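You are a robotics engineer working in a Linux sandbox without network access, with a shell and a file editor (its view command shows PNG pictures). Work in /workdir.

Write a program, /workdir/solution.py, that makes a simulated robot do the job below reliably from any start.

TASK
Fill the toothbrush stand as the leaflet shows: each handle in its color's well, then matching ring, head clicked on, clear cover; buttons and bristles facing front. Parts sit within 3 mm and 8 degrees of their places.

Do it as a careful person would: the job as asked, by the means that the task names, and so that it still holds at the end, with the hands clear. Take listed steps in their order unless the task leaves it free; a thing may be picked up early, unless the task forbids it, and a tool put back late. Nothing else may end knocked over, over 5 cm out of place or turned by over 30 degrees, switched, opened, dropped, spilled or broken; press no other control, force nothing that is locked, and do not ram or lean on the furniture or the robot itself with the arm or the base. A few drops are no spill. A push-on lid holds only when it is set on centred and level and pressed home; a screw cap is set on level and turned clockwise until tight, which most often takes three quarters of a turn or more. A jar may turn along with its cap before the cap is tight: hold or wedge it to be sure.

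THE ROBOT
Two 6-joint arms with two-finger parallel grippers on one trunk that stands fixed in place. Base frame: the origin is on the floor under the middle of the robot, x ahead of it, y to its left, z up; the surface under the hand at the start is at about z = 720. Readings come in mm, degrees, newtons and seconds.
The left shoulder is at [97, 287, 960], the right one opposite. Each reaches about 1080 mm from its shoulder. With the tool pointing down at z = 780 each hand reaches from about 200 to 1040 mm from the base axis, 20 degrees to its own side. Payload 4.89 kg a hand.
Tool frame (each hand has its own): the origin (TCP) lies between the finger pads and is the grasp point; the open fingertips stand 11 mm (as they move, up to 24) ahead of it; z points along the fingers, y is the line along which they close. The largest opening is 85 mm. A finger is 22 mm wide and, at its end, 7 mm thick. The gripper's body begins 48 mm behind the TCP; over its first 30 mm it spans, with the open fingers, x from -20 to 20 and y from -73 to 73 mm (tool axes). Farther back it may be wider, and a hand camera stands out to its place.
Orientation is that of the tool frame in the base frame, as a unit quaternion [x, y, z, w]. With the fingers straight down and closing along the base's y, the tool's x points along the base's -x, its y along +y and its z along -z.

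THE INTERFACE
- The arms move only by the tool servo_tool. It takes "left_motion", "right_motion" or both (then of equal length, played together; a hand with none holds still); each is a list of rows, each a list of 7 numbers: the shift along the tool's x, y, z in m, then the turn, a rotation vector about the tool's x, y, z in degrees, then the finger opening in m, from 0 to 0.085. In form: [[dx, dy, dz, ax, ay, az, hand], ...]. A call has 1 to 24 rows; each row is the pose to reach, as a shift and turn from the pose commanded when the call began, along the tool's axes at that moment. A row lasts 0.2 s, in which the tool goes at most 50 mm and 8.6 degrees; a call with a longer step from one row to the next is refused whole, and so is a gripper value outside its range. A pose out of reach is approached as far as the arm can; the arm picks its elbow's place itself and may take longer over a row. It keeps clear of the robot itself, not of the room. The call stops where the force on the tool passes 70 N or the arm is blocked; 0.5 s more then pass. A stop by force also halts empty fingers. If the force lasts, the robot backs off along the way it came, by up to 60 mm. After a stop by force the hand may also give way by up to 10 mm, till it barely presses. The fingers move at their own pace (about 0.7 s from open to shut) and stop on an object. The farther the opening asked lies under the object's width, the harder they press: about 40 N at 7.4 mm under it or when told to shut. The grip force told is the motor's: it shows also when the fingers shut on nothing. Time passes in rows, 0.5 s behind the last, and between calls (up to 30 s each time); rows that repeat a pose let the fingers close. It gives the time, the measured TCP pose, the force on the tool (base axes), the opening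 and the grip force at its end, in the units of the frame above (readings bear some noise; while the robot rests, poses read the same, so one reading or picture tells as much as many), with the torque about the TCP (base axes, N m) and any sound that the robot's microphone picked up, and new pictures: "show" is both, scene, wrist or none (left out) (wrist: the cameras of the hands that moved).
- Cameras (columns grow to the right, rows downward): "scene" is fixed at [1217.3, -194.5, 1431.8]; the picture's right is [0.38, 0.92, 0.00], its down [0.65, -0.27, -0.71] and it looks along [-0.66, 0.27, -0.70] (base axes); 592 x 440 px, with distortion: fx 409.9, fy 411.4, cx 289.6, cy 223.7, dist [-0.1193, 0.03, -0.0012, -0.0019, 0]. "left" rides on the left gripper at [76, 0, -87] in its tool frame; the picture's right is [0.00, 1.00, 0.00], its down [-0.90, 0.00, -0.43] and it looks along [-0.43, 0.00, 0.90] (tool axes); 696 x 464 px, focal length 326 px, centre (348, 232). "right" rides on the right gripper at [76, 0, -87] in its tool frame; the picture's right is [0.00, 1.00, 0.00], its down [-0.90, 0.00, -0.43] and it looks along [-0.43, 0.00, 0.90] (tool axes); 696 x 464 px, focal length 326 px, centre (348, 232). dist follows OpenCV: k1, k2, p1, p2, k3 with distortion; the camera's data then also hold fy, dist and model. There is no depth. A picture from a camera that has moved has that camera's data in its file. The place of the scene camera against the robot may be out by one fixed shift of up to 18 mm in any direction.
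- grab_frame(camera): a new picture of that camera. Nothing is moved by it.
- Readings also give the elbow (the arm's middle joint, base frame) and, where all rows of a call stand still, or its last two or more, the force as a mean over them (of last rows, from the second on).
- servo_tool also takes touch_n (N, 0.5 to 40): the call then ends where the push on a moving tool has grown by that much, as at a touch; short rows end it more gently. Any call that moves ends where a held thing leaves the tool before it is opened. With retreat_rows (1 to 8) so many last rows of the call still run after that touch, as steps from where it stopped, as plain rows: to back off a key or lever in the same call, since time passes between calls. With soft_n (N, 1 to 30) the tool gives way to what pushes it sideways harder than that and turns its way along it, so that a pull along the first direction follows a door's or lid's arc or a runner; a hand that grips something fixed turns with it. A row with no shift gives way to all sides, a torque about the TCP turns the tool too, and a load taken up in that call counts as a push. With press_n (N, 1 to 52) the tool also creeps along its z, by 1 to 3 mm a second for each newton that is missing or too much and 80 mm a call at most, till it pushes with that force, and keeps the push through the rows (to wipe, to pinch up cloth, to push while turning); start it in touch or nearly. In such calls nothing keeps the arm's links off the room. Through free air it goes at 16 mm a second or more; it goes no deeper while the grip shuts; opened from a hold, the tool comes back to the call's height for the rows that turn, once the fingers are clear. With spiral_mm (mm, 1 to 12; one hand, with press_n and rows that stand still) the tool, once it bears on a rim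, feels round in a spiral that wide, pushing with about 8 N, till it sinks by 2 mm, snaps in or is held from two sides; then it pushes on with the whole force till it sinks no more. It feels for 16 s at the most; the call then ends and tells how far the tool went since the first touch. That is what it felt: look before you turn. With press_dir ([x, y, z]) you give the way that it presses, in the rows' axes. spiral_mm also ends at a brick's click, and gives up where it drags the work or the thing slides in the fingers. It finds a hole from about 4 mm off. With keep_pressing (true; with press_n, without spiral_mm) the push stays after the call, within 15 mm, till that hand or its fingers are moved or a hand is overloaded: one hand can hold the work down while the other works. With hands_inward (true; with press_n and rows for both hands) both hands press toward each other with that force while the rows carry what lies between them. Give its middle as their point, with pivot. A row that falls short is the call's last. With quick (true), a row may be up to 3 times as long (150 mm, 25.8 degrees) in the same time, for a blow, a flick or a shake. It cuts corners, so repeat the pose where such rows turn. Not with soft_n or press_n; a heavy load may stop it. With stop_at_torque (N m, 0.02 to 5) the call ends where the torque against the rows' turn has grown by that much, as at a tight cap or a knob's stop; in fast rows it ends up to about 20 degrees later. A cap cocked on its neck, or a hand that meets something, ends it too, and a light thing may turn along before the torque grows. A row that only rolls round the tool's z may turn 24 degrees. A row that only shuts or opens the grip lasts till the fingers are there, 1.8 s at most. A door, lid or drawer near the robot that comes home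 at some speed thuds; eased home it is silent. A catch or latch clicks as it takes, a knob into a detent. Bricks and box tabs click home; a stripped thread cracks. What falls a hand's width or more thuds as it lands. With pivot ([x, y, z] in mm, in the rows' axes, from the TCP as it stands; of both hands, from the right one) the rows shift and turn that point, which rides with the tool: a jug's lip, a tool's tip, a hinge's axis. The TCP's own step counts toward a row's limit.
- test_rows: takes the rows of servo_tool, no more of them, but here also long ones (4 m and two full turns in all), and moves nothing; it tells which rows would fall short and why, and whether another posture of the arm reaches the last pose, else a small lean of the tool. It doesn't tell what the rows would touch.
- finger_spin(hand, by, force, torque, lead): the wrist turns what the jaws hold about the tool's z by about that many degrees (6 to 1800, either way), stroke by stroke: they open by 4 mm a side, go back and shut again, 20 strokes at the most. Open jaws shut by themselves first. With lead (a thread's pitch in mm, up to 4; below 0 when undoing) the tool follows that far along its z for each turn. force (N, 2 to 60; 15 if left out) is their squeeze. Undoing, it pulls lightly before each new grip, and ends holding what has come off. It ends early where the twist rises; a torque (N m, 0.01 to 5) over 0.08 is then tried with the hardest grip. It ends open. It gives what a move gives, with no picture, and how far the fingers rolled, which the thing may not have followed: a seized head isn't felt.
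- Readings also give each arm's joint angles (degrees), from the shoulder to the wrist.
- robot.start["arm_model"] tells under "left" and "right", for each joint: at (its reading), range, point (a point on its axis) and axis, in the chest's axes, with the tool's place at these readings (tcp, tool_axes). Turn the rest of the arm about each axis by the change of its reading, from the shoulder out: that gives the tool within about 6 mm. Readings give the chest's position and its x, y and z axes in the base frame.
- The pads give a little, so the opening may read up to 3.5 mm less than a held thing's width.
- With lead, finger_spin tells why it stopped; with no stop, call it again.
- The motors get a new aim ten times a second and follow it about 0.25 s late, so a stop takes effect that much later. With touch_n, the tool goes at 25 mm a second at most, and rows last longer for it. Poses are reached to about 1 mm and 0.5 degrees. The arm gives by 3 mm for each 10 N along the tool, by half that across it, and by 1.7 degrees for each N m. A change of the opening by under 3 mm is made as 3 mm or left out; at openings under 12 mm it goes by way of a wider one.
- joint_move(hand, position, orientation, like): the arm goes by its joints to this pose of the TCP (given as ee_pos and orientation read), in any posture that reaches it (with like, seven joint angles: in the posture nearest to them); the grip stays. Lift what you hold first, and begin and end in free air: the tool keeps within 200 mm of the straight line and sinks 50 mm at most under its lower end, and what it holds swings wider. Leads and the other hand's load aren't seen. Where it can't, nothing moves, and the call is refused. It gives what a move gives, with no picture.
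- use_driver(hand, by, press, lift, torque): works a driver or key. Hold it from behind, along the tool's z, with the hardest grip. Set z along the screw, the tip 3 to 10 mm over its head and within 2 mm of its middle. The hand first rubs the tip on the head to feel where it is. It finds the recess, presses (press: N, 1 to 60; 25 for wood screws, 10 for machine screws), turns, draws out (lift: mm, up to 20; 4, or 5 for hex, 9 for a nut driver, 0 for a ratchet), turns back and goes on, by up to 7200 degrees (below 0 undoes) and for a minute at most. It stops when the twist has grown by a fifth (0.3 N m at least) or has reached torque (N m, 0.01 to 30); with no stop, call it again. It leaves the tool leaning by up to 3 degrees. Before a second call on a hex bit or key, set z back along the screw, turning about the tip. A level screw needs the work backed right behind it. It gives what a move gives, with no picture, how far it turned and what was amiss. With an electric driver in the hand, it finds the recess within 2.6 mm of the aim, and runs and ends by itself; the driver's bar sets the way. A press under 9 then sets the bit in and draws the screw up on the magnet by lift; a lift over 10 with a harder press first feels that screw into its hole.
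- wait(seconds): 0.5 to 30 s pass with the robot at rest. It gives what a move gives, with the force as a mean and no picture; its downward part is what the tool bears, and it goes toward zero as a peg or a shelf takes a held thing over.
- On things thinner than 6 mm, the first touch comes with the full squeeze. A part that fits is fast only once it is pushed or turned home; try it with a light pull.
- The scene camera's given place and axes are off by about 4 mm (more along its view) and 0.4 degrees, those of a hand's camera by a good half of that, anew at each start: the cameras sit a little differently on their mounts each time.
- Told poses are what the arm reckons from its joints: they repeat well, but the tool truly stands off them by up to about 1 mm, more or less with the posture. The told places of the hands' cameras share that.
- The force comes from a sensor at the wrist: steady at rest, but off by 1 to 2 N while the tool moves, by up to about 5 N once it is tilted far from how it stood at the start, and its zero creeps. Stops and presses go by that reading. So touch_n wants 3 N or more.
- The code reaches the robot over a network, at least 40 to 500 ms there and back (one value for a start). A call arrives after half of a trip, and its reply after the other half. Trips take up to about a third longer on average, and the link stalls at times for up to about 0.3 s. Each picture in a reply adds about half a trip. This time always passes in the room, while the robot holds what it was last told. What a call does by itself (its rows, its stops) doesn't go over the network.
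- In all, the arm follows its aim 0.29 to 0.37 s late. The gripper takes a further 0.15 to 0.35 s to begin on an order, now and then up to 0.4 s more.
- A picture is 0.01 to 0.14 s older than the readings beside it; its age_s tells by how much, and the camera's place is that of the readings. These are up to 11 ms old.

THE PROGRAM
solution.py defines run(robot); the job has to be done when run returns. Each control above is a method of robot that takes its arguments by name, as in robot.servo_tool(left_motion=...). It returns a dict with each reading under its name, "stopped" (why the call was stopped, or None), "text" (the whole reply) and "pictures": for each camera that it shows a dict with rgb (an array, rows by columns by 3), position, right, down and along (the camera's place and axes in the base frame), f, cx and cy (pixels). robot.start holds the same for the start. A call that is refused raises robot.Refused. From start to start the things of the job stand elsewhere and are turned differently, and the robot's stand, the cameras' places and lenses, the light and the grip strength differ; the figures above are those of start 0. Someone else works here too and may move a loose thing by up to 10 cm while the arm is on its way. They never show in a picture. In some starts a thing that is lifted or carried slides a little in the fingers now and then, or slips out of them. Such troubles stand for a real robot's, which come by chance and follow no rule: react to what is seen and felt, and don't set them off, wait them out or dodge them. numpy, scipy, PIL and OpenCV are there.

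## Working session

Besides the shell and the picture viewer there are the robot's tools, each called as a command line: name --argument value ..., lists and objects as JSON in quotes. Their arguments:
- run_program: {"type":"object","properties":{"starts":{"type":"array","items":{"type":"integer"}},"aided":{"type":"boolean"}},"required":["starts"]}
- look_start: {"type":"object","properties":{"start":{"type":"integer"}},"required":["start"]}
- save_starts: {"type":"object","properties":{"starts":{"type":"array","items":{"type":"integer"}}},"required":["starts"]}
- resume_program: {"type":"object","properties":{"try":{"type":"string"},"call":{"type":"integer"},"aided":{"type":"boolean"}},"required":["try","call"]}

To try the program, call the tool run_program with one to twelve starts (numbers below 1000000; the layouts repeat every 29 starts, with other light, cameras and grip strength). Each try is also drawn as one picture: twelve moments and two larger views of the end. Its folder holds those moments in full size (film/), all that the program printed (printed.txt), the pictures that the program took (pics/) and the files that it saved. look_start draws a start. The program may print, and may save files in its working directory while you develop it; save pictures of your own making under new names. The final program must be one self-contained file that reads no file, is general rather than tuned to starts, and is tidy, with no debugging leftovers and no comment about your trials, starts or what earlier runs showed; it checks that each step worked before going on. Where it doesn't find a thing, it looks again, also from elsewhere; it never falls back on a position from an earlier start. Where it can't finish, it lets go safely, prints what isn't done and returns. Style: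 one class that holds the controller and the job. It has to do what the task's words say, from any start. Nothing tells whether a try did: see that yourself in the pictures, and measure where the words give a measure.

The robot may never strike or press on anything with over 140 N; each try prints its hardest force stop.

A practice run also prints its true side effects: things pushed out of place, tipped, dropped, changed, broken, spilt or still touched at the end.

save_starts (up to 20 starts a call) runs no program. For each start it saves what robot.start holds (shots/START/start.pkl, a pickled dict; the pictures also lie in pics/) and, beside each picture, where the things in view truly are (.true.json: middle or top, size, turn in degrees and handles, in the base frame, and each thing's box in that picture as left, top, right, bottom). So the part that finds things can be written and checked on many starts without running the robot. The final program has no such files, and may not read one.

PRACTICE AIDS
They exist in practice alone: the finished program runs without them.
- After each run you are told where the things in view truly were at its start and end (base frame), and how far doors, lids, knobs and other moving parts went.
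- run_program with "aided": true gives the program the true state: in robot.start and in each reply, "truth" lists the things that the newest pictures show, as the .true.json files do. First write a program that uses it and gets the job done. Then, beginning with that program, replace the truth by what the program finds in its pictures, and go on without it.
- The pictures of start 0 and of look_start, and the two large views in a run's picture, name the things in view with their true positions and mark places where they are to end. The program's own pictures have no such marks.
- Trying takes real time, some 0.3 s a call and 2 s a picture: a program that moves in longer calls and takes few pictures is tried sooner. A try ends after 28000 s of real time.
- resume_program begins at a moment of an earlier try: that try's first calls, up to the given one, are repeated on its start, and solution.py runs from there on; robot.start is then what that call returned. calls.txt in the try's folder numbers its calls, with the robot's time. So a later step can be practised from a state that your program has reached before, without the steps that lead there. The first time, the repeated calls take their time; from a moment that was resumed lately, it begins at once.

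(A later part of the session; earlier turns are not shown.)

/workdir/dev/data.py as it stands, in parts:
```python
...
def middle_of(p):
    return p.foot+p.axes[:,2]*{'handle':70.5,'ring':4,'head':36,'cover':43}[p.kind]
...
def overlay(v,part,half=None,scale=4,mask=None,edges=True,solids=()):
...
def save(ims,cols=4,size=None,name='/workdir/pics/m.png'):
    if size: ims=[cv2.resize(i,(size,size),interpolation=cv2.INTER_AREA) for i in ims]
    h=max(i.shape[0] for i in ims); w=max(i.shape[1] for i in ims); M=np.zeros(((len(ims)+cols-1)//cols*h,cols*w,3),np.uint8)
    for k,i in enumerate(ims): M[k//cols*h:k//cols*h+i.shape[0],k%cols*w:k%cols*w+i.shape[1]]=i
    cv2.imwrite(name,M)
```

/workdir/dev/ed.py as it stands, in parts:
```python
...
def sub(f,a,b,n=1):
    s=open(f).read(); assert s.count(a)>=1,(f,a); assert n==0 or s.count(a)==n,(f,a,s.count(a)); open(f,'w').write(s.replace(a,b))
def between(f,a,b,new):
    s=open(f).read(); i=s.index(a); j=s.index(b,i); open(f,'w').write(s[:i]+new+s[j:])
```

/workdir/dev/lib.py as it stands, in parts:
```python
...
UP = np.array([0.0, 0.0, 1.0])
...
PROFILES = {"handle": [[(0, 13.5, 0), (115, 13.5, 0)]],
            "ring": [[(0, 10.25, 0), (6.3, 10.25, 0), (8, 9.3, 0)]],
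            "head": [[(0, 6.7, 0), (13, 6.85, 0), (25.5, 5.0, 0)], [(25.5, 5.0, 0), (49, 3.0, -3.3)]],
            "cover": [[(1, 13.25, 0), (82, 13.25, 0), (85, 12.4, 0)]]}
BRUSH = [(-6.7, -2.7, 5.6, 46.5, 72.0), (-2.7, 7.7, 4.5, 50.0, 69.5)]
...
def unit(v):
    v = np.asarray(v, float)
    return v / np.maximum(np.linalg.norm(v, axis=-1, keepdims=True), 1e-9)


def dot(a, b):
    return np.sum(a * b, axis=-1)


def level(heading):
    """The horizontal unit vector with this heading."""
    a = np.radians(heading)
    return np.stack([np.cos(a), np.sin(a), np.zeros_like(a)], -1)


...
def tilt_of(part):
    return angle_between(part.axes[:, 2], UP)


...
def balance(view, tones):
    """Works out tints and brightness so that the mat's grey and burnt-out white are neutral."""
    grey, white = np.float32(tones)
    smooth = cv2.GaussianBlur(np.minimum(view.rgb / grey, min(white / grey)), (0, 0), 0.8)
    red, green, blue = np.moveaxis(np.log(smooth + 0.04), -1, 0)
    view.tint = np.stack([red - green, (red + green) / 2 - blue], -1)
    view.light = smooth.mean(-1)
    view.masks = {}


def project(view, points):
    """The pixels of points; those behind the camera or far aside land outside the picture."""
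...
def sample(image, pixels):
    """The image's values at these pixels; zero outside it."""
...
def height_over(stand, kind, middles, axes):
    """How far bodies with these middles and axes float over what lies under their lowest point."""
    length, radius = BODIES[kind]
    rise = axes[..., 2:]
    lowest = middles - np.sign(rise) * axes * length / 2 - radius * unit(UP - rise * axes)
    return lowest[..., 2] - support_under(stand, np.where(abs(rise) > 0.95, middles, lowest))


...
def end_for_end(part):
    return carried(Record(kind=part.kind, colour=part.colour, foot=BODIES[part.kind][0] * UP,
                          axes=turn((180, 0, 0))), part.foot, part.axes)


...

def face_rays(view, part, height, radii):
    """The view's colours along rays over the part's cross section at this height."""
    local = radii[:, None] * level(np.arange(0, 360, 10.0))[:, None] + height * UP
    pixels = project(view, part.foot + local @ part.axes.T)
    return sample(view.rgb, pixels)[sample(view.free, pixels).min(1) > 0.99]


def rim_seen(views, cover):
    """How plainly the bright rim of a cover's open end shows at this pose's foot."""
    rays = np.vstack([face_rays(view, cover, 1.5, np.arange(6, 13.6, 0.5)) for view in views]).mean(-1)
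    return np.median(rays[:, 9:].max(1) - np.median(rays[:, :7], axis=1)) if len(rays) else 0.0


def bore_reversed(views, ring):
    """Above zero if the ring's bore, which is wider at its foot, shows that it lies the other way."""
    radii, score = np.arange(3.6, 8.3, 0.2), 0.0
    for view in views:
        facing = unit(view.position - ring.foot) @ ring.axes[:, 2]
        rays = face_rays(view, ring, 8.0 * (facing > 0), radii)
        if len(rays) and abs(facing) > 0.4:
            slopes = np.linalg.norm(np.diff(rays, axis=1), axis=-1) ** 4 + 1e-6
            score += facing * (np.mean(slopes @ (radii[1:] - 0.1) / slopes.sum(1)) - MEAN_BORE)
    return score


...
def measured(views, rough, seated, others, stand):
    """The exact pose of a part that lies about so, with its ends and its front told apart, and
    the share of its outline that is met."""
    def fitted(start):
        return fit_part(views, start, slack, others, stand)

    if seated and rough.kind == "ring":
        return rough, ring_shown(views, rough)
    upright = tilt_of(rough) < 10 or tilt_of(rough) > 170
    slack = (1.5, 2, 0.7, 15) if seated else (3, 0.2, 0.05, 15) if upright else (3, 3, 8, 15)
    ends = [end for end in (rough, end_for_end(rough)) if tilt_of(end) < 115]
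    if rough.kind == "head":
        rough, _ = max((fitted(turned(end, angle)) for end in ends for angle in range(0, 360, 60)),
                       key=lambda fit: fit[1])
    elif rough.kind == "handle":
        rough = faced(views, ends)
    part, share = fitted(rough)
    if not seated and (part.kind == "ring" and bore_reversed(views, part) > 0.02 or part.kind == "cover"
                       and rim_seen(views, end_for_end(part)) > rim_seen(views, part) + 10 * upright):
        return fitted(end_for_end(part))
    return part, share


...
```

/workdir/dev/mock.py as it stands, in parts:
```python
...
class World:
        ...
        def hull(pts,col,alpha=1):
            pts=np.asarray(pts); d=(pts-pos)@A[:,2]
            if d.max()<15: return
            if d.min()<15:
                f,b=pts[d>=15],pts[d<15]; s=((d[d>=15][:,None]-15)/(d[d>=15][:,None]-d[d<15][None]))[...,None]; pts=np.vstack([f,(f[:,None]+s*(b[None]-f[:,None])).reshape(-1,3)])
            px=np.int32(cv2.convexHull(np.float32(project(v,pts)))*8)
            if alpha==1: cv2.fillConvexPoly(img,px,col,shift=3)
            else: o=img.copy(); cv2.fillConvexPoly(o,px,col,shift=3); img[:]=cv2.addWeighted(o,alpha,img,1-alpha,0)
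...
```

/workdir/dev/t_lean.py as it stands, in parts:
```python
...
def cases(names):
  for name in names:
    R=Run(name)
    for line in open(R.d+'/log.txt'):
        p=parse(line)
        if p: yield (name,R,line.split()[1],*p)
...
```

```bash
cd /workdir && cat dev/t_band.py dev/t_lean.py dev/data.py dev/ed.py build.sh mk.sh ml.sh lg.sh; ls dev runs
```

```text
from t_lean import *
import lib
def band_seen(views, cover):
    outward=level(np.arange(0,360,10.0))@cover.axes.T
    points=cover.foot+13.25*outward[:,None]+np.arange(-11,14.1,0.5)[:,None]*cover.axes[:,2]
    ridges=[]
    for view in views:
        pixels=project(view,points[dot(unit(view.position-points[:,22]),outward)>0.25])
        if not len(pixels): continue
        white=(sample(view.rgb,pixels)/view.grey).min(-1)[sample(view.free,pixels).min(1)>0.99]
        ridges+=list((white[:,11:-11]/(np.maximum(white[:,:-22],white[:,22:])+0.1)).max(1))
    return np.median(ridges) if ridges else 1.0
if __name__=='__main__':
  C=[]
  for name,R,what,ns,p,tc,tt,sh in cases(sys.argv[1:]):
    if p.kind=='cover' and what=='best_fit' and p.foot[2]<830:
        vs=[R.view(n) for n in ns]
        for v in vs: v.grey=R.cal[v.hand][1][0]
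        q=end_for_end(p)
        print(name[4:].replace('start',''),ns[-1],'T%.0f/%.0f'%(tilt_of(p),tt),'%.2f %.2f'%(band_seen(vs,p),band_seen(vs,q)),'(%.0f %.0f)'%(rim_seen(vs,p),rim_seen(vs,q)),end=' | ')
from data import *
def parse(line):
    m=re.search(r'\(\(([v\d ]+)\)\) -> \(<(\w*) (\w+) ([-\d.]+),([-\d.]+),([-\d.]+) y([-\d.]+) T([-\d.]+)@([-\d.]+)> ([\d.]+)\) TRUE \[([^]]*)\] y([-\d.]+) T([\d.]+)',line)
    if not m: return
    ns=[int(x[1:]) for x in m[1].split()]; col,kind=m[2] or None,m[3]; mid=np.array([float(m[i]) for i in (4,5,6)]); yaw,t,h=float(m[7]),float(m[8]),float(m[9])
    ax=level(h)*np.sin(np.radians(t))+UP*np.cos(np.radians(t)); A=frame_of(ax,level(yaw-90))
    return ns,Record(kind=kind,colour=col,foot=mid-ax*{'handle':70.5,'ring':4,'head':36,'cover':43}[kind],axes=A),np.array(eval('['+m[11]+']'),float),float(m[13]),float(m[10])
def cases(names):
  for name in names:
    R=Run(name)
    for line in open(R.d+'/log.txt'):
        p=parse(line)
        if p: yield (name,R,line.split()[1],*p)
if __name__=='__main__':
  for name,R,what,ns,p,tc,tt,sh in cases(sys.argv[1:]):
    if 10<tilt_of(p)<170 and what!='held_fit':
        st=R.cal[R.calls[ns[0]][1]['camera']][0]; mid=p.foot+p.axes[:,2]*BODIES[p.kind][0]/2
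        vs=[R.calls[n][2]['pictures'][R.calls[n][1]['camera']]['position'] for n in ns]
        print(name[4:],ns,what[:4],p.kind,'T%.0f/%.0f'%(tilt_of(p),tt),'d',(middle_of(p)-tc-(st.origin[2]-766)*UP).round(1),'over %.1f'%height_over(st,p.kind,mid,p.axes[:,2]),'base %.0f'%angle_between(vs[0]-mid,vs[-1]-mid))
import sys,pickle,json,time,glob,os,re; sys.path.insert(0,'/workdir/dev')
from lib import *
np.set_printoptions(precision=2,suppress=True,linewidth=220)
CAMAX=np.array([[0,1,0],[-0.903,0,-0.4297],[-0.4297,0,0.903]]).T
def pic(f):
    c=json.load(open(f.replace('.png','.json'))); c['rgb']=cv2.imread(f)[...,::-1].copy(); return c
def truth(s):
    th={}
    for ss in (s%29,s%29+29):
      for c in ['scene','left','right']:
        f=f'/workdir/shots/{ss}/pics/000_{c}.true.json'
        if os.path.exists(f):
          for t in json.load(open(f))['things']: th[(t['name'],tuple(t['centre']))]=t
    return list(th.values())
def kind_of(t):
    return next((k for k in ('handle','ring','head','cover','leaflet') if k in t['name']),None)
def true_stand(s):
    g=[t for t in truth(s) if t['name']=='green sonic handle'][0]
    yaw=g['yaw']+55; o=np.array(g['centre'])+turn(yaw*UP)@[275,-5,0]
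    return stand_at([o[0],o[1],766,yaw])
def wrist(f,white=PLAIN_TONES,error=None,opening=85):
    v=view_of(pic(f),white)
    A=Rotation.from_matrix(v.told_axes@CAMAX.T).as_matrix(); v.tool=(v.told_position-A@CAMERA_PLACE,A)
    if error is not None: remount(v,error)
    hide_hand(v,opening); return v
def survey_files(d):
    return [f for f in sorted(glob.glob(d+'/pics/*t.png')) if '/000_' not in f]
def start_of(d): return int(re.search(r'start(\d+)',d).group(1))
SURVEYS=sorted(glob.glob('/workdir/runs/01[12]_start*'),key=start_of)
def load_survey(d,files=None):
    s=start_of(d); views=[wrist(f) for f in files or survey_files(d)]
    tones=tones_of(views,true_stand(s))
    for v in views: balance(v,tones)
    return s,views,fit_stand(views,true_stand(s),(20,20,0,5),MOUNTING_SLACK)
def middle_of(p):
    return p.foot+p.axes[:,2]*{'handle':70.5,'ring':4,'head':36,'cover':43}[p.kind]
def match(p,th):
    c=[t for t in th if kind_of(t)==p.kind and (not p.colour or t['name'].startswith(p.colour))]
    return min(c,key=lambda t:np.linalg.norm(t['centre']-middle_of(p))) if c else None
WANTED=[('handle',c) for c in COLOURS]+[('cover',None)]*4+[('head',None)]*4+[('ring',c) for c in COLOURS]
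HALF={'handle':71.0,'ring':4,'head':36,'cover':43}
class Run:
    def __init__(s,name):
        s.d=glob.glob(f'/workdir/runs/{name}*')[0]; s.calls=pickle.load(open(s.d+'/calls.pkl','rb')); s.cal={}
        s.shots=[n for n,c in enumerate(s.calls) if c[0]=='grab_frame']
        if os.path.exists(s.d+'/hands.pkl'):
            s.cal={n:(st,t) for n,st,t in pickle.load(open(s.d+'/hands.pkl','rb')) if st}; return
        for hand in ('left','right'):
            ns=[n for n in s.shots if s.calls[n][1]['camera']==hand][:5]
            vs=[s.view(n) for n in ns]; st=spot_stand(vs,0.06) if len(vs)>2 else None
            if st:
                tones=tones_of(vs,st)
                for v in vs: balance(v,tones)
                st=fit_stand(vs,st,(20,20,20,10),(6,6,6,1.5,1.5,1.5))
                if st: s.cal[hand]=(st,tones)
    def state(s,n):
        return next(c[2] for c in s.calls[n::-1] if 'left_ee_pos' in c[2] and c[0]!='grab_frame')
    def file(s,n):
        fs=sorted((f for f in glob.glob(s.d+'/pics/*t.png') if '/000_' not in f),key=lambda f:int(os.path.basename(f).split('_')[0]))
        return fs[len(fs)-len(s.shots)+s.shots.index(n)]
    def view(s,n):
        hand=s.calls[n][1]['camera']; st,tones=s.cal.get(hand,(None,PLAIN_TONES)); r=s.state(n)
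        v=view_of({**s.calls[n][2]['pictures'][hand],'rgb':cv2.imread(s.file(n))[...,::-1].copy()},tones)
        if st: remount(v,st.error)
        v.tool=(np.array(r[hand+'_ee_pos'],float),Rotation.from_quat(r[hand+'_orientation']).as_matrix())
        hide_hand(v,r[hand+'_grip_width']); v.n=n; v.stand=st; v.hand=hand; v.opening=r[hand+'_grip_width']; return v
    def truth(s,n,kind,near=None,colour=None):
        c=[t for t in s.calls[n][2]['truth'] if kind_of(t)==kind and (not colour or t['name'].startswith(colour))]
        if not c: return None
        t=min(c,key=lambda t:np.linalg.norm(np.array(t['centre'])[:len(near)]-near)) if near is not None else c[0]
        A=turn((t['yaw']-90)*UP)@turn((t['tilt'] if t['tilt']>170 else 0,0,0))
        return Record(kind=kind,colour=t['name'].split()[0] if kind in('handle','ring') else None,foot=np.array(t['centre'],float)-HALF[kind]*A[:,2],axes=A,t=t)
def overlay(v,part,half=None,scale=4,mask=None,edges=True,solids=()):
    img=np.zeros_like(v.free); rims=shade(v,part,img); allp=np.vstack([p for _,p in rims])
    c=(allp.min(0)+allp.max(0))/2; half=half or int((allp.max(0)-allp.min(0)).max()/2+12)
    x0,y0=(c-half).astype(int)
    src=v.rgb if mask is None else np.repeat(mask_of(v,mask)[...,None]*255,3,-1)
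    M=np.float32([[scale,0,-x0*scale+(scale-1)/2],[0,scale,-y0*scale+(scale-1)/2]])
    im=cv2.warpAffine(np.uint8(src[...,::-1]),M,(int(2*half*scale),)*2,flags=cv2.INTER_CUBIC)
    T=lambda p:(p@M[:,:2].T+M[:,2])
    if edges is not None:
      for _,p in rims: cv2.polylines(im,[np.int32(T(p)*8)],False,(0,0,255),1,cv2.LINE_AA,3)
    if edges:
        e=outline_edges(v,part,np.zeros_like(v.free),list(solids),3)
        for p in T(e.pixels): cv2.circle(im,(int(p[0]),int(p[1])),1,(0,255,0),-1)
    cv2.putText(im,str(getattr(v,'n','')),(3,12),0,0.45,(0,255,255),1)
    return im
def save(ims,cols=4,size=None,name='/workdir/pics/m.png'):
    if size: ims=[cv2.resize(i,(size,size),interpolation=cv2.INTER_AREA) for i in ims]
    h=max(i.shape[0] for i in ims); w=max(i.shape[1] for i in ims); M=np.zeros(((len(ims)+cols-1)//cols*h,cols*w,3),np.uint8)
    for k,i in enumerate(ims): M[k//cols*h:k//cols*h+i.shape[0],k%cols*w:k%cols*w+i.shape[1]]=i
    cv2.imwrite(name,M)
H,GEO,V,P,F,G,C=['/workdir/src/'+n for n in '00_head.py 10_geom.py 20_views.py 30_parts.py 35_fit.py 40_grips.py 50_class.py'.split()]
T='/workdir/dev/tail_log.py'; M='/workdir/dev/mock.py'
def sub(f,a,b,n=1):
    s=open(f).read(); assert s.count(a)>=1,(f,a); assert n==0 or s.count(a)==n,(f,a,s.count(a)); open(f,'w').write(s.replace(a,b))
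def between(f,a,b,new):
    s=open(f).read(); i=s.index(a); j=s.index(b,i); open(f,'w').write(s[:i]+new+s[j:])
#!/bin/bash
# build.sh [tail]  -> solution.py (plus optional dev tail); dev/lib.py = plain copy for offline use
cd /workdir
cat src/[0-9]*.py > dev/lib.py
cat dev/lib.py $@ > solution.py
python -m py_compile solution.py && wc -l solution.py
#!/bin/bash
# mk.sh "3" "10 flip" ... : mock runs, two at a time
cd /workdir/dev; export OMP_NUM_THREADS=1 OPENBLAS_NUM_THREADS=1
printf '%s\n' "$@" | xargs -P2 -I{} sh -c 'timeout 500 python mock.py {} 2>&1 | tail -n 14 | cut -c1-200'
#!/bin/bash
# ml.sh LAYOUT from to : short mock log
awk -v a=${2:-0} -v b=${3:-99999} '($1+0>=a && $1+0<=b)' /tmp/mock/$1/log.txt | sed -E 's/ \[[0-9.]+s\]$//; s/ +/ /g; s/\.0([],])/\1/g' | grep -v -E 'set_fingers|bodies_near|fill ->|fit_stand|bore_rev' | cut -c1-165
#!/bin/bash
# lg.sh run from to : short log
awk -v a=${2:-0} -v b=${3:-99999} '{n=($1 ~ /^[0-9]+$/)?$1+0:n} (n>=a && n<=b)' runs/$1*/log.txt | sed -E 's/stopped in row ([0-9]+) \([a-z]+ hand\): the force on the tool changed.*got/touch r\1/; s/stopped in row.*held thing left.*measured one/LEFT/; s/ \[[0-9.]+s\]$//; s/ +/ /g; s/\.0([],]| T)/\1/g; s/ \(\) -> (None)?/ /; s/\(\(v[0-9]+( v[0-9]+)*\)\) -> //; s/TRUE \[[^]]*\] //; s/ nominal <[^>]*>//; s/ None at/ at/; s/trueTrue //; s/ goal .*//; s/ at \[[^]]*\]//' | grep -v -E 'set_fingers|park|put True|take True|fill ->|fit_stand|touch r' | cut -c1-${W:-130}
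dev:
base.py
data.py
e1.py
e2.py
e3.py
ed.py
geo.py
lib.py
mock.py
sm.py
src_014
src_016
src_017
t1.py
t2.py
t_11.py
t_band.py
t_cal.py
t_col.py
t_find.py
t_held.py
t_job.py
t_leaf.py
t_lean.py
t_lean2.py
t_mask.py
t_panel.py
t_plan.py
t_ring.py
t_shape.py
t_show.py
t_stand.py
t_track.py
t_w.py
tail_both.py
tail_drop.py
tail_log.py
tail_survey.py
tr.py

runs:
002_start1
004_start0
005_start0
006_start0
007_start0
008_start0
009_start0
010_start3
011_start0
011_start25
012_start10
012_start12
012_start14
012_start18
012_start19
012_start20
012_start21
012_start26
012_start3
012_start5
013_start0
014_start0
015_start10
015_start3
016_start10
016_start11
016_start25
016_start3
017_start11
017_start14
017_start25
017_start5
018_start11
018_start18
018_start20
018_start21
```

```bash
cd /workdir && cp -r src dev/src_018 && cd dev && cat > /tmp/e.py <<'EOF'
import sys; sys.path.insert(0,'/workdir/dev')
from ed import *
sub(V,'''    view.light = smooth.mean(-1)
''','''    view.light, view.whiteness = smooth.mean(-1), (view.rgb / grey).min(-1)
''')
between(F,'def face_rays(','def bore_reversed(','''def band_seen(views, cover):
    """How plainly the white band round a cover's open end shows at this pose's foot."""
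    outward = level(np.arange(0, 360, 10.0)) @ cover.axes.T
    points = cover.foot + 13.25 * outward[:, None] + np.arange(-11, 14.1, 0.5)[:, None] * cover.axes[:, 2]
    ridges = []
    for view in views:
        pixels = project(view, points)
        shown = (dot(unit(view.position - points[:, 22]), outward) > 0.25) & (sample(view.free, pixels).min(1) > 0.99)
        white = sample(view.whiteness, pixels)[shown]
        ridges += list((white[:, 11:-11] / (np.maximum(white[:, :-22], white[:, 22:]) + 0.1)).max(1))
    return np.median(ridges) if ridges else 1.0


''')
sub(F,'''        rays = face_rays(view, ring, 8.0 * (facing > 0), radii)
''','''        local = radii[:, None] * level(np.arange(0, 360, 10.0))[:, None] + 8.0 * (facing > 0) * UP
        pixels = project(view, ring.foot + local @ ring.axes.T)
        rays = sample(view.rgb, pixels)[sample(view.free, pixels).min(1) > 0.99]
''')
sub(F,"and rim_seen(views, end_for_end(part)) > rim_seen(views, part) + 10 * upright):","and band_seen(views, end_for_end(part)) > band_seen(views, part) + 0.04 + 0.1 * upright):")
EOF
python /tmp/e.py && cd .. && ./build.sh dev/tail_log.py && cd dev && cat > t_band.py <<'EOF'
from t_lean import *
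for name,R,what,ns,p,tc,tt,sh in cases(sys.argv[1:]):
    if p.kind=='cover' and what=='best_fit' and p.foot[2]<830:
        vs=[R.view(n) for n in ns]
        q=end_for_end(p)
        print(name[4:].replace('start',''),ns[-1],'T%.0f/%.0f'%(tilt_of(p),tt),'%.2f %.2f'%(band_seen(vs,p),band_seen(vs,q)),end=' | ')
EOF
python t_band.py 017_start11 017_start14 017_start25 017_start5 018_start11 018_start18 018_start20 018_start21; grep -n "cover" mock.py | head -20
```

```text
1775 solution.py
11 590 T0/0 1.16 1.01 | 11 617 T0/0 1.40 0.99 | 11 649 T90/90 1.24 1.32 | 11 654 T0/0 1.53 1.02 | 11 686 T90/90 1.36 1.09 | 11 764 T90/90 1.35 0.97 | 14 489 T68/68 1.38 1.01 | 14 521 T64/64 1.33 0.98 | 14 565 T0/0 1.30 1.01 | 14 600 T0/0 1.35 1.01 | 25 471 T0/0 1.54 1.04 | 25 497 T0/0 1.35 1.00 | 25 529 T90/90 1.54 0.98 | 25 557 T90/90 1.44 1.23 | 25 588 T90/90 1.41 0.98 | 25 614 T90/90 1.53 0.98 | 5 607 T0/0 1.33 1.02 | 5 635 T74/74 1.40 0.99 | 5 664 T90/90 1.46 0.97 | 5 694 T0/0 1.33 1.06 | 5 701 T0/0 1.39 1.00 | 5 727 T0/0 1.56 1.01 | 11 693 T0/0 1.17 1.01 | 11 723 T0/0 1.34 1.01 | 11 761 T90/90 1.30 1.02 | 11 788 T90/90 1.36 0.97 | 11 820 T90/90 1.16 1.33 | 11 948 T180/180 1.45 1.13 | 11 974 T90/90 1.31 0.98 | 11 1006 T0/0 1.52 1.00 | 18 716 T86/86 1.42 1.01 | 18 751 T0/0 1.64 1.01 | 18 789 T0/0 1.13 1.01 | 18 818 T71/72 1.44 0.97 | 18 846 T90/90 1.11 1.48 | 18 967 T90/90 1.48 0.96 | 18 997 T90/90 1.50 0.98 | 20 713 T0/0 1.40 0.98 | 20 743 T57/57 1.07 0.98 | 20 785 T104/104 1.16 0.99 | 20 792 T104/104 1.18 1.01 | 20 819 T90/90 1.29 0.99 | 20 850 T0/0 1.58 1.00 | 20 884 T90/90 1.19 0.98 | 20 901 T90/90 1.34 0.98 | 21 622 T0/0 1.34 1.00 | 21 652 T0/0 1.47 0.99 | 21 688 T0/0 1.55 1.02 | 21 719 T0/0 1.56 1.07 | 21 750 T90/90 1.16 0.96 | 27:        while sum(p.kind=='cover' for p in w.parts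)<4:
28:            w.parts.append(Record(kind='cover',colour=None,foot=w.stand.origin+w.stand.axes@(-330,-76-30*len(w.parts)%90,TABLE+13.25),axes=frame_of(-w.stand.axes[:,0])))
51:        if o is not None: return p.foot[2]-o[2]-dict(handle=28,ring=123,head=141,cover=123)[p.kind]
165:            if p.kind=='cover':
166:                hull(np.vstack([disc(f,x,z,r) for z,r,_ in PROFILES['cover'][0]]),(165,195,215),.85)
170:        for p in sorted(w.parts,key=lambda p:-np.linalg.norm((p.foot+p.axes[:,2]*BODIES[p.kind][0]/2-pos)[:2]).round(-1)+.001*p.foot[2]+.2*(p.kind=='cover')): draw(p)
```

```bash
cd /workdir/dev && grep -E "best_fit.*(v649|v686|v764)" ../runs/017_start11/log.txt | cut -c1-200; cat > /tmp/t.py <<'EOF'
import sys; sys.path.insert(0,'/workdir/dev')
from t_lean import *
ims=[]
for name,R,what,ns,p,tc,tt,sh in cases(['017_start11']):
    if p.kind=='cover' and what=='best_fit' and ns[-1] in (649,686):
        for n in ns: ims.append(overlay(R.view(n),p,edges=False))
        print(project(R.view(ns[0]),p.foot),project(R.view(ns[0]),p.foot+86*p.axes[:,2]))
save(ims,4,420)
EOF
python /tmp/t.py; sed -n 150,185p mock.py
```

```text
 649     best_fit ((v646 v649)) -> (< cover 937.0,131.1,731.1 y-177.9 T90.0@-89> 0.73) TRUE [937.0, 126.0, 733.0] y-179.0 T90 d[-0.   5.1 -1.9] [-0.0, -1.0, -0.0, -2.0, 5.0, -3.0] [0.1s]
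 686     best_fit ((v684 v686)) -> (< cover 937.2,126.6,731.0 y-178.8 T90.3@91> 0.80) TRUE [937.0, 126.0, 733.0] y-179.0 T90 d[ 0.2  0.6 -2. ] [25.0, -1.0, 19.0, -1.0, 4.0, -4.0] [0.1s]
 764     best_fit ((v761 v764)) -> (< cover 937.0,126.0,731.1 y-179.2 T90.1@91> 0.82) TRUE [937.0, 126.0, 733.0] y-179.0 T90 d[ 0.  -0.  -1.9] [-3.0, 21.0, -3.0, 22.0, 2.0, -2.0] [0.1s]
[410.59 121.55] [283.62 198.69]
[304.77 233.3 ] [370.13 111.02]
            f,x=p.foot,p.axes; top=(pos-f)@x[:,2]>0
            if p.kind=='handle':
                z0=max(0,o[2]-f[2]) if w.well(p,5) is not None else 0
                ends=lambda:(hull(tube(f,x,115,123,5.5),(240,240,240)),hull(tube(f,x,123,141,2),(130,130,130)))
                if not top: ends()
                hull(tube(f,x,z0,115,13.4),RGB[p.colour])
                out=level(np.linspace(-31,31,21))@x.T; out=out[np.einsum('ij,ij->i',unit(pos-f-70*x[:,2]-13.5*out),out)>0]
                if len(out)>1: hull(np.vstack([f+13.5*out+z*x[:,2] for z in (43,102)]),(225,220,215))
                if top: ends()
            if p.kind=='ring':
                hull(np.vstack([disc(f,x,z,r-.1) for z,r,_ in PROFILES['ring'][0]]),RGB[p.colour]); hull(disc(f,x,8*top,5.7 if top else 6.2),(240,240,240) if w.well(p) is not None else tuple(int(c*.4) for c in RGB[p.colour]))
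            if p.kind=='head':
                for pr in PROFILES['head']: hull(np.vstack([disc(f,x,z,r,s) for z,r,s in pr]),(235,235,235))
                for (b,fr,hf,lo,hi),col in sorted(zip(BRUSH,((235,235,235),(30,140,170))),key=lambda e:e[0][0]*((pos-f)@x[:,0])):
                    ov=hf*C[:,[2,0,1]]+np.where(C[:,1:2]>0,hi-hf,lo+hf)*UP; hull(f+np.vstack([ov+(b,0,0),ov+(fr,0,0)])@x.T,col)
            if p.kind=='cover':
                hull(np.vstack([disc(f,x,z,r) for z,r,_ in PROFILES['cover'][0]]),(165,195,215),.85)
                if ((disc(f,x,1.5,12)-pos)@A[:,2]).min()>15: cv2.polylines(img,[np.int32(project(v,disc(f,x,1.5,12))*8)],True,(225,240,255),3,shift=3)
        for s in w.fixed[3:]: hull(tube(s.middle,s.axes,-s.half[2]+10*(s.half[0]>15),s.half[2],s.half[0]),(200,150,90))
        stand()
        for p in sorted(w.parts,key=lambda p:-np.linalg.norm((p.foot+p.axes[:,2]*BODIES[p.kind][0]/2-pos)[:2]).round(-1)+.001*p.foot[2]+.2*(p.kind=='cover')): draw(p)
        for b in hand_balls(h.w):
            if b[2]>-90: c=h.p+h.A@b[:3]; cv2.circle(img,tuple(np.int32(project(v,c)).tolist()),int(min(300,abs(652*b[3]/((c-pos)@A[:,2])))),(35,35,35),-1)
        rgb=np.uint8(np.clip(cv2.GaussianBlur(cv2.resize(img,(696,464),interpolation=cv2.INTER_AREA),(0,0),.5)+rng.normal(size=(464,696,3))*1.5,0,255))
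        if 'pics' in args: cv2.imwrite(f'pic_{w.calls+1}.png',rgb[...,::-1])
        return w.reply(pictures={camera:dict(rgb=rgb,position=pos,right=A[:,0],down=A[:,1],along=A[:,2],f=326.,cx=348.,cy=232.)})
d=f'/tmp/mock/{S}'; os.makedirs(d,exist_ok=True); os.chdir(d); w=World(); t0=time.time()
ns={}; exec(compile(open('/workdir/dev/lib.py').read()+open('/workdir/dev/tail_log.py').read(),'solution.py','exec'),ns)
print('== layout',S,args,flush=True); ns['run'](w)
job=ns['_J'].job; job.robot=None; pickle.dump(vars(job),open('job.pkl','wb'))
bad=[f'{p.kind} {p.foot.round()} T{tilt_of(p):.0f}' for p in w.parts if w.well(p) is None or abs(w.floor_gap(p))>1 or p.kind=='head' and not hasattr(p,'home') or p.kind in FRONTED and angle_between(p.axes[:,0],-w.stand.axes[:,1])>6]
print('==',S,'OK' if not bad else bad,f'calls {w.calls} shots {w.shots} takes {w.takes} t {w.t:.0f} real {time.time()-t0:.0f}')
```

View /workdir/pics/m.png

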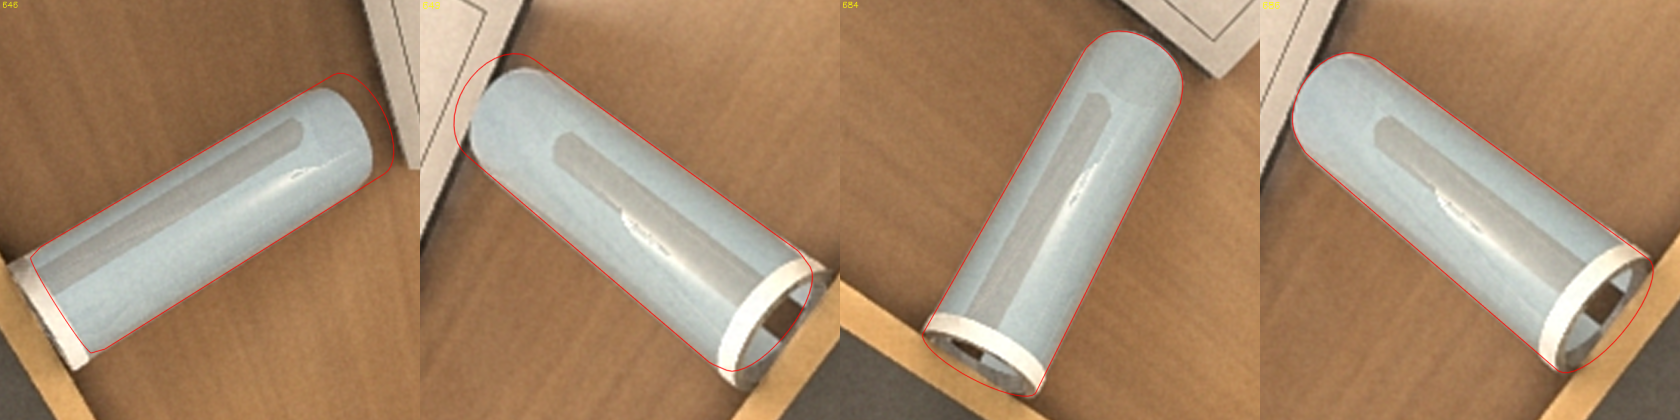

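```bash
cd /workdir/dev && cat > t_cov.py <<'EOF'
from t_lean import *
import lib
C=[]
for name,R,what,ns,p,tc,tt,sh in cases(['017_start11','017_start14','017_start25','017_start5','018_start11','018_start18','018_start20','018_start21']):
    if p.kind=='cover' and what=='best_fit':
        C.append((name,[R.view(n) for n in ns[-2:]],p,tc,tt))
for prof in ([(1,13.25,0),(82,13.25,0),(85,12.4,0)],[(4,13.25,0),(82,13.25,0),(85,12.4,0)],[(4,13.25,0),(83,13.25,0),(86,12,0)],[(3,13.25,0),(83,13.25,0),(86,11,0)]):
    lib.PROFILES['cover']=[prof]; out={'seat':[],'up':[],'lie':[]}; mar=[]
    for name,vs,p,tc,tt in C:
        st=vs[0].stand; seated=p.foot[2]>830
        for sh in (0,) if seated or tt<10 else (-4,4):
          for flip in (0,) if seated or tt<10 else (0,1):
            r=Record(**vars(p)); r.foot=p.foot+sh*p.axes[:,2]
            if flip: r=end_for_end(r)
            q,s=measured(vs,r,seated,[],st)
            d=(middle_of(q)-tc-(st.origin[2]-766)*UP)
            out['seat' if seated else 'up' if tt<10 else 'lie'].append([d@q.axes[:,2],np.linalg.norm(d-(d@q.axes[:,2])*q.axes[:,2]),s])
            if not seated and tt>10: mar.append(band_seen(vs,q)-band_seen(vs,end_for_end(q)))
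    print(prof)
    for k,v in out.items():
        v=np.array(v); print('  ',k,len(v),'along',np.percentile(v[:,0],[0,10,50,90,100]),'side',np.percentile(v[:,1],[50,90,100]),'share',np.percentile(v[:,2],[0,10,50]))
    print('   margin',np.sort(mar)[:14])
EOF
python t_cov.py
```

```text
[(1, 13.25, 0), (82, 13.25, 0), (85, 12.4, 0)]
   seat 31 along [-0.86 -0.6   0.65  0.99  1.2 ] side [1.03 1.68 1.89] share [0.77 0.86 0.9 ]
   up 22 along [-0.7  -0.4   0.44  0.86  1.15] side [1.01 1.76 1.98] share [0.79 0.8  0.85]
   lie 112 along [-4.5  -1.8  -0.51  0.86  5.41] side [0.58 1.34 1.65] share [0.64 0.75 0.85]
   margin [0.08 0.09 0.09 0.09 0.09 0.12 0.13 0.13 0.15 0.16 0.17 0.17 0.17 0.17]
[(4, 13.25, 0), (82, 13.25, 0), (85, 12.4, 0)]
   seat 31 along [-0.87 -0.67  0.58  0.91  1.09] side [1.03 1.81 1.97] share [0.73 0.82 0.87]
   up 22 along [-0.73 -0.46  0.46  0.86  1.15] side [1.01 1.75 1.99] share [0.75 0.83 0.92]
   lie 112 along [-4.22 -1.71 -0.37  1.51  6.1 ] side [0.72 1.3  1.52] share [0.58 0.79 0.88]
   margin [0.05 0.09 0.09 0.09 0.09 0.17 0.17 0.17 0.17 0.17 0.17 0.18 0.18 0.21]
[(4, 13.25, 0), (83, 13.25, 0), (86, 12, 0)]
   seat 31 along [-1.42 -1.22  0.03  0.27  0.54] side [1.05 1.76 2.  ] share [0.68 0.83 0.89]
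   up 22 along [-0.98 -0.74  0.14  0.57  0.86] side [1.03 1.72 2.05] share [0.75 0.83 0.92]
   lie 112 along [-4.27 -2.31 -0.89  1.19  8.49] side [0.77 1.44 1.69] share [0.57 0.76 0.86]
   margin [0.03 0.09 0.09 0.09 0.09 0.1  0.17 0.17 0.17 0.18 0.18 0.18 0.18 0.19]
[(3, 13.25, 0), (83, 13.25, 0), (86, 11, 0)]
   seat 31 along [-0.55 -0.27  0.85  1.2   1.48] side [1.05 1.78 1.97] share [0.69 0.83 0.87]
   up 22 along [-0.45 -0.21  0.62  1.04  1.36] side [0.98 1.78 1.97] share [0.72 0.79 0.88]
   lie 112 along [-4.15 -2.03 -0.57  2.4   3.33] side [0.83 1.33 1.54] share [0.62 0.76 0.85]
   margin [0.09 0.09 0.09 0.09 0.17 0.17 0.17 0.18 0.18 0.18 0.18 0.18 0.18 0.19]
```

```bash
cd /workdir/dev && cat > /tmp/t.py <<'EOF'
import sys; sys.path.insert(0,'/workdir/dev')
from t_lean import *
import lib
C=[]
for name,R,what,ns,p,tc,tt,sh in cases(['017_start11','017_start14','017_start25','017_start5','018_start11','018_start18','018_start20','018_start21']):
    if p.kind=='cover' and what=='best_fit' and p.foot[2]<830 and 10<tt<170:
        C.append((name,[R.view(n) for n in ns[-2:]],p,tc,tt))
for prof in ([(1,13.25,0),(82,13.25,0),(85,12.4,0)],[(3,13.25,0),(83,13.25,0),(85.5,11.7,0)]):
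    lib.PROFILES['cover']=[prof]; print(prof)
    for name,vs,p,tc,tt in C:
        st=vs[0].stand; o=[]
        for sh in (-4,4):
          for flip in (0,1):
            r=Record(**vars(p)); r.foot=p.foot+sh*p.axes[:,2]
            if flip: r=end_for_end(r)
            q,s=measured(vs,r,False,[],st)
            d=(middle_of(q)-tc-(st.origin[2]-766)*UP)
            o.append((d@q.axes[:,2],s))
        o=np.array(o)
        if abs(o[:,0]).max()>2.3: print(name,vs[-1].n,tt,o.T[0],o.T[1])
EOF
python /tmp/t.py
```

```text
[(1, 13.25, 0), (82, 13.25, 0), (85, 12.4, 0)]
017_start11 649 90.0 [5.31 5.36 5.3  5.18] [0.75 0.74 0.75 0.75]
018_start11 820 90.0 [ 4.82  4.95 -0.69  4.65] [0.74 0.75 0.8  0.73]
018_start20 785 104.0 [-1.14 -0.95  2.99  0.18] [0.8  0.81 0.72 0.81]
018_start20 792 104.0 [-1.69 -1.67  5.41 -1.67] [0.82 0.82 0.74 0.82]
[(3, 13.25, 0), (83, 13.25, 0), (85.5, 11.7, 0)]
017_start11 649 90.0 [2.93 3.19 2.94 2.92] [0.75 0.77 0.76 0.76]
018_start11 788 90.0 [-2.6  -2.61 -2.49 -2.61] [0.86 0.85 0.86 0.85]
018_start11 820 90.0 [2.46 2.73 2.08 2.12] [0.76 0.77 0.75 0.76]
018_start20 792 104.0 [-1.57 -1.51  3.43 -1.51] [0.84 0.84 0.75 0.84]
```

```bash
cd /workdir/dev && cat > /tmp/e.py <<'EOF'
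import sys; sys.path.insert(0,'/workdir/dev')
from ed import *
sub(H,"[[(1, 13.25, 0), (82, 13.25, 0), (85, 12.4, 0)]]","[[(3, 13.25, 0), (83, 13.25, 0), (85.5, 11.7, 0)]]")
sub(M,'''                if ((disc(f,x,1.5,12)-pos)@A[:,2]).min()>15: cv2.polylines(img,[np.int32(project(v,disc(f,x,1.5,12))*8)],True,(225,240,255),3,shift=3)
''','''                for a in range(0,360,15):
                    out=level(np.array([a,a+15.]))@x.T
                    if unit(pos-f-13.25*out[0])@out[0]>0: hull(np.vstack([f+13.25*out+z*x[:,2] for z in (0,4)]),(245,245,245))
''')
EOF
python /tmp/e.py; cd ..; ./build.sh dev/tail_log.py; cd dev; cat > /tmp/t.py <<'EOF'
import sys; sys.path.insert(0,'/workdir/dev')
from t_lean import *
ims=[]
for name,R,what,ns,p,tc,tt,sh in cases(['018_start11','018_start18','018_start20','018_start21']):
    if p.kind=='head' and what=='best_fit' and 10<tilt_of(p)<170:
        st=R.view(ns[0]).stand
        print(name,ns,sh,'T%.0f/%.0f'%(tilt_of(p),tt),(middle_of(p)-tc).round(),'over %.1f'%height_over(st,'head',middle_of(p),p.axes[:,2]))
        for n in ns[-2:]: ims.append(overlay(R.view(n),p,edges=False))
save(ims,8,210)
EOF
python /tmp/t.py; grep -E "survey" ../runs/018_start{11,18,20,21}*/log.txt | cut -c1-120; cat t_leaf.py; cat tail_log.py
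```

```text
1775 solution.py
018_start11 [542, 544] 0.88 T92/92 [-0. -0. -1.] over 0.0
018_start18 [541, 543] 0.43 T94/0 [-20. 127.  -5.] over -9.7
018_start18 [584, 586] 0.63 T79/0 [-23. 129. -19.] over -28.5
018_start18 [625, 627] 0.67 T94/90 [ 67. 131.  -7.] over -40.7
018_start18 [647, 649] 0.93 T89/90 [-1.  0. -2.] over -0.1
018_start20 [499, 501] 0.36 T97/47 [-58.  69.   2.] over -12.4
018_start20 [541, 543] 0.48 T107/47 [-48.  70.  -0.] over -20.1
018_start20 [584, 586] 0.37 T126/47 [-48.  70.  -2.] over -31.4
018_start20 [605, 607] 0.54 T97/47 [105.  16.  -2.] over -15.6
018_start20 [627, 629] 0.45 T100/47 [-14. 171. -30.] over -0.0
018_start20 [649, 651] 0.76 T45/47 [ 1. -0. -1.] over 0.0
../runs/018_start11/log.txt:  66 survey () -> None
../runs/018_start11/log.txt: 133   survey () -> None
../runs/018_start11/log.txt: 366   survey () -> None
../runs/018_start11/log.txt: 540   survey () -> None
../runs/018_start11/log.txt: 755   survey () -> None
../runs/018_start18/log.txt:  64 survey () -> None
../runs/018_start18/log.txt: 134   survey () -> None
../runs/018_start18/log.txt: 363   survey () -> None
../runs/018_start18/log.txt: 539   survey () -> None
../runs/018_start18/log.txt: 645   survey () -> None
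../runs/018_start18/log.txt: 785   survey () -> None
../runs/018_start20/log.txt:  67 survey () -> None
../runs/018_start20/log.txt: 134   survey () -> None
../runs/018_start20/log.txt: 349   survey () -> None
../runs/018_start20/log.txt: 497   survey () -> None
../runs/018_start20/log.txt: 603   survey () -> None
../runs/018_start20/log.txt: 625   survey () -> None
../runs/018_start20/log.txt: 647   survey () -> None
../runs/018_start20/log.txt: 781   survey () -> None
../runs/018_start21/log.txt:  64 survey () -> None
../runs/018_start21/log.txt: 133   survey () -> None
../runs/018_start21/log.txt: 351   survey () -> None
../runs/018_start21/log.txt: 497   survey () -> None
../runs/018_start21/log.txt: 684   survey () -> None
from data import *
R=Run('017_start11'); ns=[n for n in R.shots if 30<n<=67][-7:]; print(ns)
vs=[R.view(n) for n in ns]; st=vs[0].stand; lf=find_leaflet(vs,st)
foot=lf.middle-lf.axes@(0,lf.half[1],1.5-lf.half[2]); print(foot,(foot-st.origin)@st.axes,heading_of(lf.axes[:,0]),st.origin,[(h,c[0].origin) for h,c in R.cal.items()])
for n in (684,686):
    v=R.view(n); print(v.position)
ims=[]
for n in (684,686):
    v=R.view(n); im=np.uint8(v.rgb[...,::-1]).copy()
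    c=foot+np.array([[-212,0,0],[212,0,0],[212,200,0],[-212,200,0]])@lf.axes.T
    pts=np.vstack([np.linspace(c[i],c[i+1],40) for i in range(2)])
    for p in project(v,pts):
        cv2.circle(im,(int(p[0]),int(p[1])),1,(0,0,255),-1)
    ims.append(im)
save(ims,2)


# ---- development only
import pickle as _pickle, time as _time, traceback as _tb, sys as _sys
np.set_printoptions(precision=2, suppress=True, linewidth=220)
_T0 = _time.time()
_LOG = open("log.txt", "w")
_J = Record(job=None, n=0, calls=[], truth=None, depth=0, quiet=False, notes=[], surveying=0)


def _fmt(v):
    if isinstance(v, Record) and hasattr(v, "foot"):
        a = v.axes[:, 2]
        yaw = wrap(heading_of(v.axes[:, 0]) + 90)
        mid = v.foot + a * {"handle": 70.5, "ring": 4, "head": 36, "cover": 43}[v.kind]
        return f"<{v.colour or ''} {v.kind} {mid[0]:.1f},{mid[1]:.1f},{mid[2]:.1f} y{yaw:.1f} T{tilt_of(v):.1f}@{heading_of(a):.0f}>"
    if isinstance(v, Record) and hasattr(v, "true"):
        z = v.axes[:, 2]
        return f"<plan {v.hand.name} c{v.cost:.0f} pos{v.position} tilt{angle_between(z, -UP):.0f} cam{heading_of(v.axes[:, 0]):.0f} true{v.true} to {v.goal.well or _fmt(v.goal)}>"
    if isinstance(v, Record) and hasattr(v, "origin"):
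        return f"<stand {v.origin} {heading_of(v.axes[:, 0]):.2f} {getattr(v, 'error', '')}>"
    if isinstance(v, Record):
        return getattr(v, "name", None) or f"v{getattr(v, 'n', '')}"
    if isinstance(v, (tuple, list)):
        return "(" + " ".join(map(_fmt, v)) + ")" if len(v) < 20 else f"[{len(v)}]"
    return f"{v:.2f}" if isinstance(v, (float, np.floating)) else str(v)


def _say(text):
    _LOG.write(f"{_J.n:4d} {'  ' * _J.depth}{text}\n")
    _LOG.flush()


def _true(p):
    mid = p.foot + p.axes[:, 2] * {"handle": 70.5, "ring": 4, "head": 36, "cover": 43}[p.kind]
    c = [t for t in _J.truth or () if p.kind in t["name"] and (not p.colour or t["name"].startswith(p.colour))]
    if not c:
        return ""
    t = min(c, key=lambda t: np.linalg.norm(t["centre"] - mid))
    return f" TRUE {t['centre']} y{t['yaw']} T{t['tilt']} d{np.round(mid - t['centre'], 1)}"


class _Robot:
    def __init__(self, robot):
        self._r, self.start, self.Refused = robot, robot.start, robot.Refused
        _J.calls.append(("start", {}, self._slim(robot.start)))

    def _slim(self, reply):
        out = dict(reply)
        out["pictures"] = {k: {**p, "rgb": cv2.imencode(".png", np.asarray(p["rgb"]))[1]} if _J.n == 0 else {**p, "rgb": None}
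                           for k, p in reply.get("pictures", {}).items()}
        return out

    def __getattr__(self, name):
        def call(**k):
            reply = getattr(self._r, name)(**k)
            _J.n += 1
            _J.calls.append((name, k, self._slim(reply)))
            if reply.get("truth") and reply.get("pictures"):
                _J.truth = reply["truth"]
            if reply.get("stopped") or reply.get("heard"):
                h = _J.job.hand.name
                _say(f"! {reply.get('stopped')} {reply.get('heard')} at {reply.get(h + '_ee_pos')} F{reply.get(h + '_contact_force')}")
            return reply
        return call


def _wrap(owner, name, show, enter=False):
    inner = owner[name] if isinstance(owner, dict) else getattr(owner, name)

    def outer(*a, **k):
        if enter:
            _say(f"> {name} {_fmt([a[i] for i in show if i < len(a)])} t={_J.job.state['t']:.0f}")
        if name == "aim":
            _J.nominal = carried(_J.job.held, *_J.job.pose())
        quiet = _J.quiet
        _J.quiet = quiet or name in ("best_fit", "survey", "held_fit")
        _J.depth += 1
        _J.surveying += name == "survey"
        t = _time.process_time()
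        try:
            out = inner(*a, **k)
        finally:
            _J.depth -= 1
            _J.surveying -= name == "survey"
            _J.quiet = quiet
        if quiet and name in ("fit_part", "bodies_near") or _J.surveying and name != "survey" and name != "look" and name != "fit_stand":
            return out
        first = out[0] if isinstance(out, tuple) else out
        extra = _true(first) if isinstance(first, Record) and hasattr(first, "foot") else ""
        if name in ("rim_seen", "bore_reversed"):
            _J.notes.append(round(float(out), 2 if name == "bore_reversed" else 0))
            return out
        if name == "best_fit":
            extra, _J.notes = extra + f" {_J.notes or ''}", []
        if name == "look":
            out.n = _J.n
            return out
        if name in ("travel", "look_from", "measure", "grip", "put") and out:
            return out
        if name in ("set_fingers", "lower", "click"):
            extra = (f" h={_J.job.height_at(a[1]):.1f}" if name != "set_fingers" else "") + f" at {_J.job.pose()[0]} F{_J.job.reading('contact_force')} grip {_J.job.reading('grip_width')} {_J.job.reading('finger_force')}"
        if name == "aim":
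            extra = f" nominal {_fmt(_J.nominal)}{_true(_J.nominal)} goal {a[1].foot}"
        if name == "survey":
            extra = "".join("\n         " + _fmt(p) + _true(p) for p in _J.job.loose)
        _say(f"{name} {'' if enter else _fmt([a[i] for i in show if i < len(a)])} -> {_fmt(out)}{extra} [{_time.process_time() - t:.1f}s]")
        return out
    if isinstance(owner, dict):
        owner[name] = outer
    else:
        setattr(owner, name, outer)


for _n, _s in dict(fit_part=(0,), best_fit=(0,), held_fit=(), fit_stand=(), bore_reversed=(), rim_seen=()).items():
    _wrap(globals(), _n, _s)
for _n in "look travel look_from set_fingers lower click plan_for survey find_stand calibrate grip put face_front measure feel_stand aim set_aside".split():
    if hasattr(StandFiller, _n):
        _wrap(StandFiller, _n, (1,) if _n in ("set_fingers", "travel") else ())
_wrap(StandFiller, "fill", (1, 2), True)


def run(robot):
    _J.job = StandFiller(_Robot(robot))
    try:
        _J.job.run()
    except Exception:
        _say(_tb.format_exc())
        print(_tb.format_exc()[-600:])
    _say(f"real {_time.time() - _T0:.0f}")
    _say(f"end t={_J.job.state['t']}")
    _pickle.dump([(h.name, h.stand, h.tones) for h in _J.job.hands], open("hands.pkl", "wb"))
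    _pickle.dump(_J.calls, open("calls.pkl", "wb"))
```

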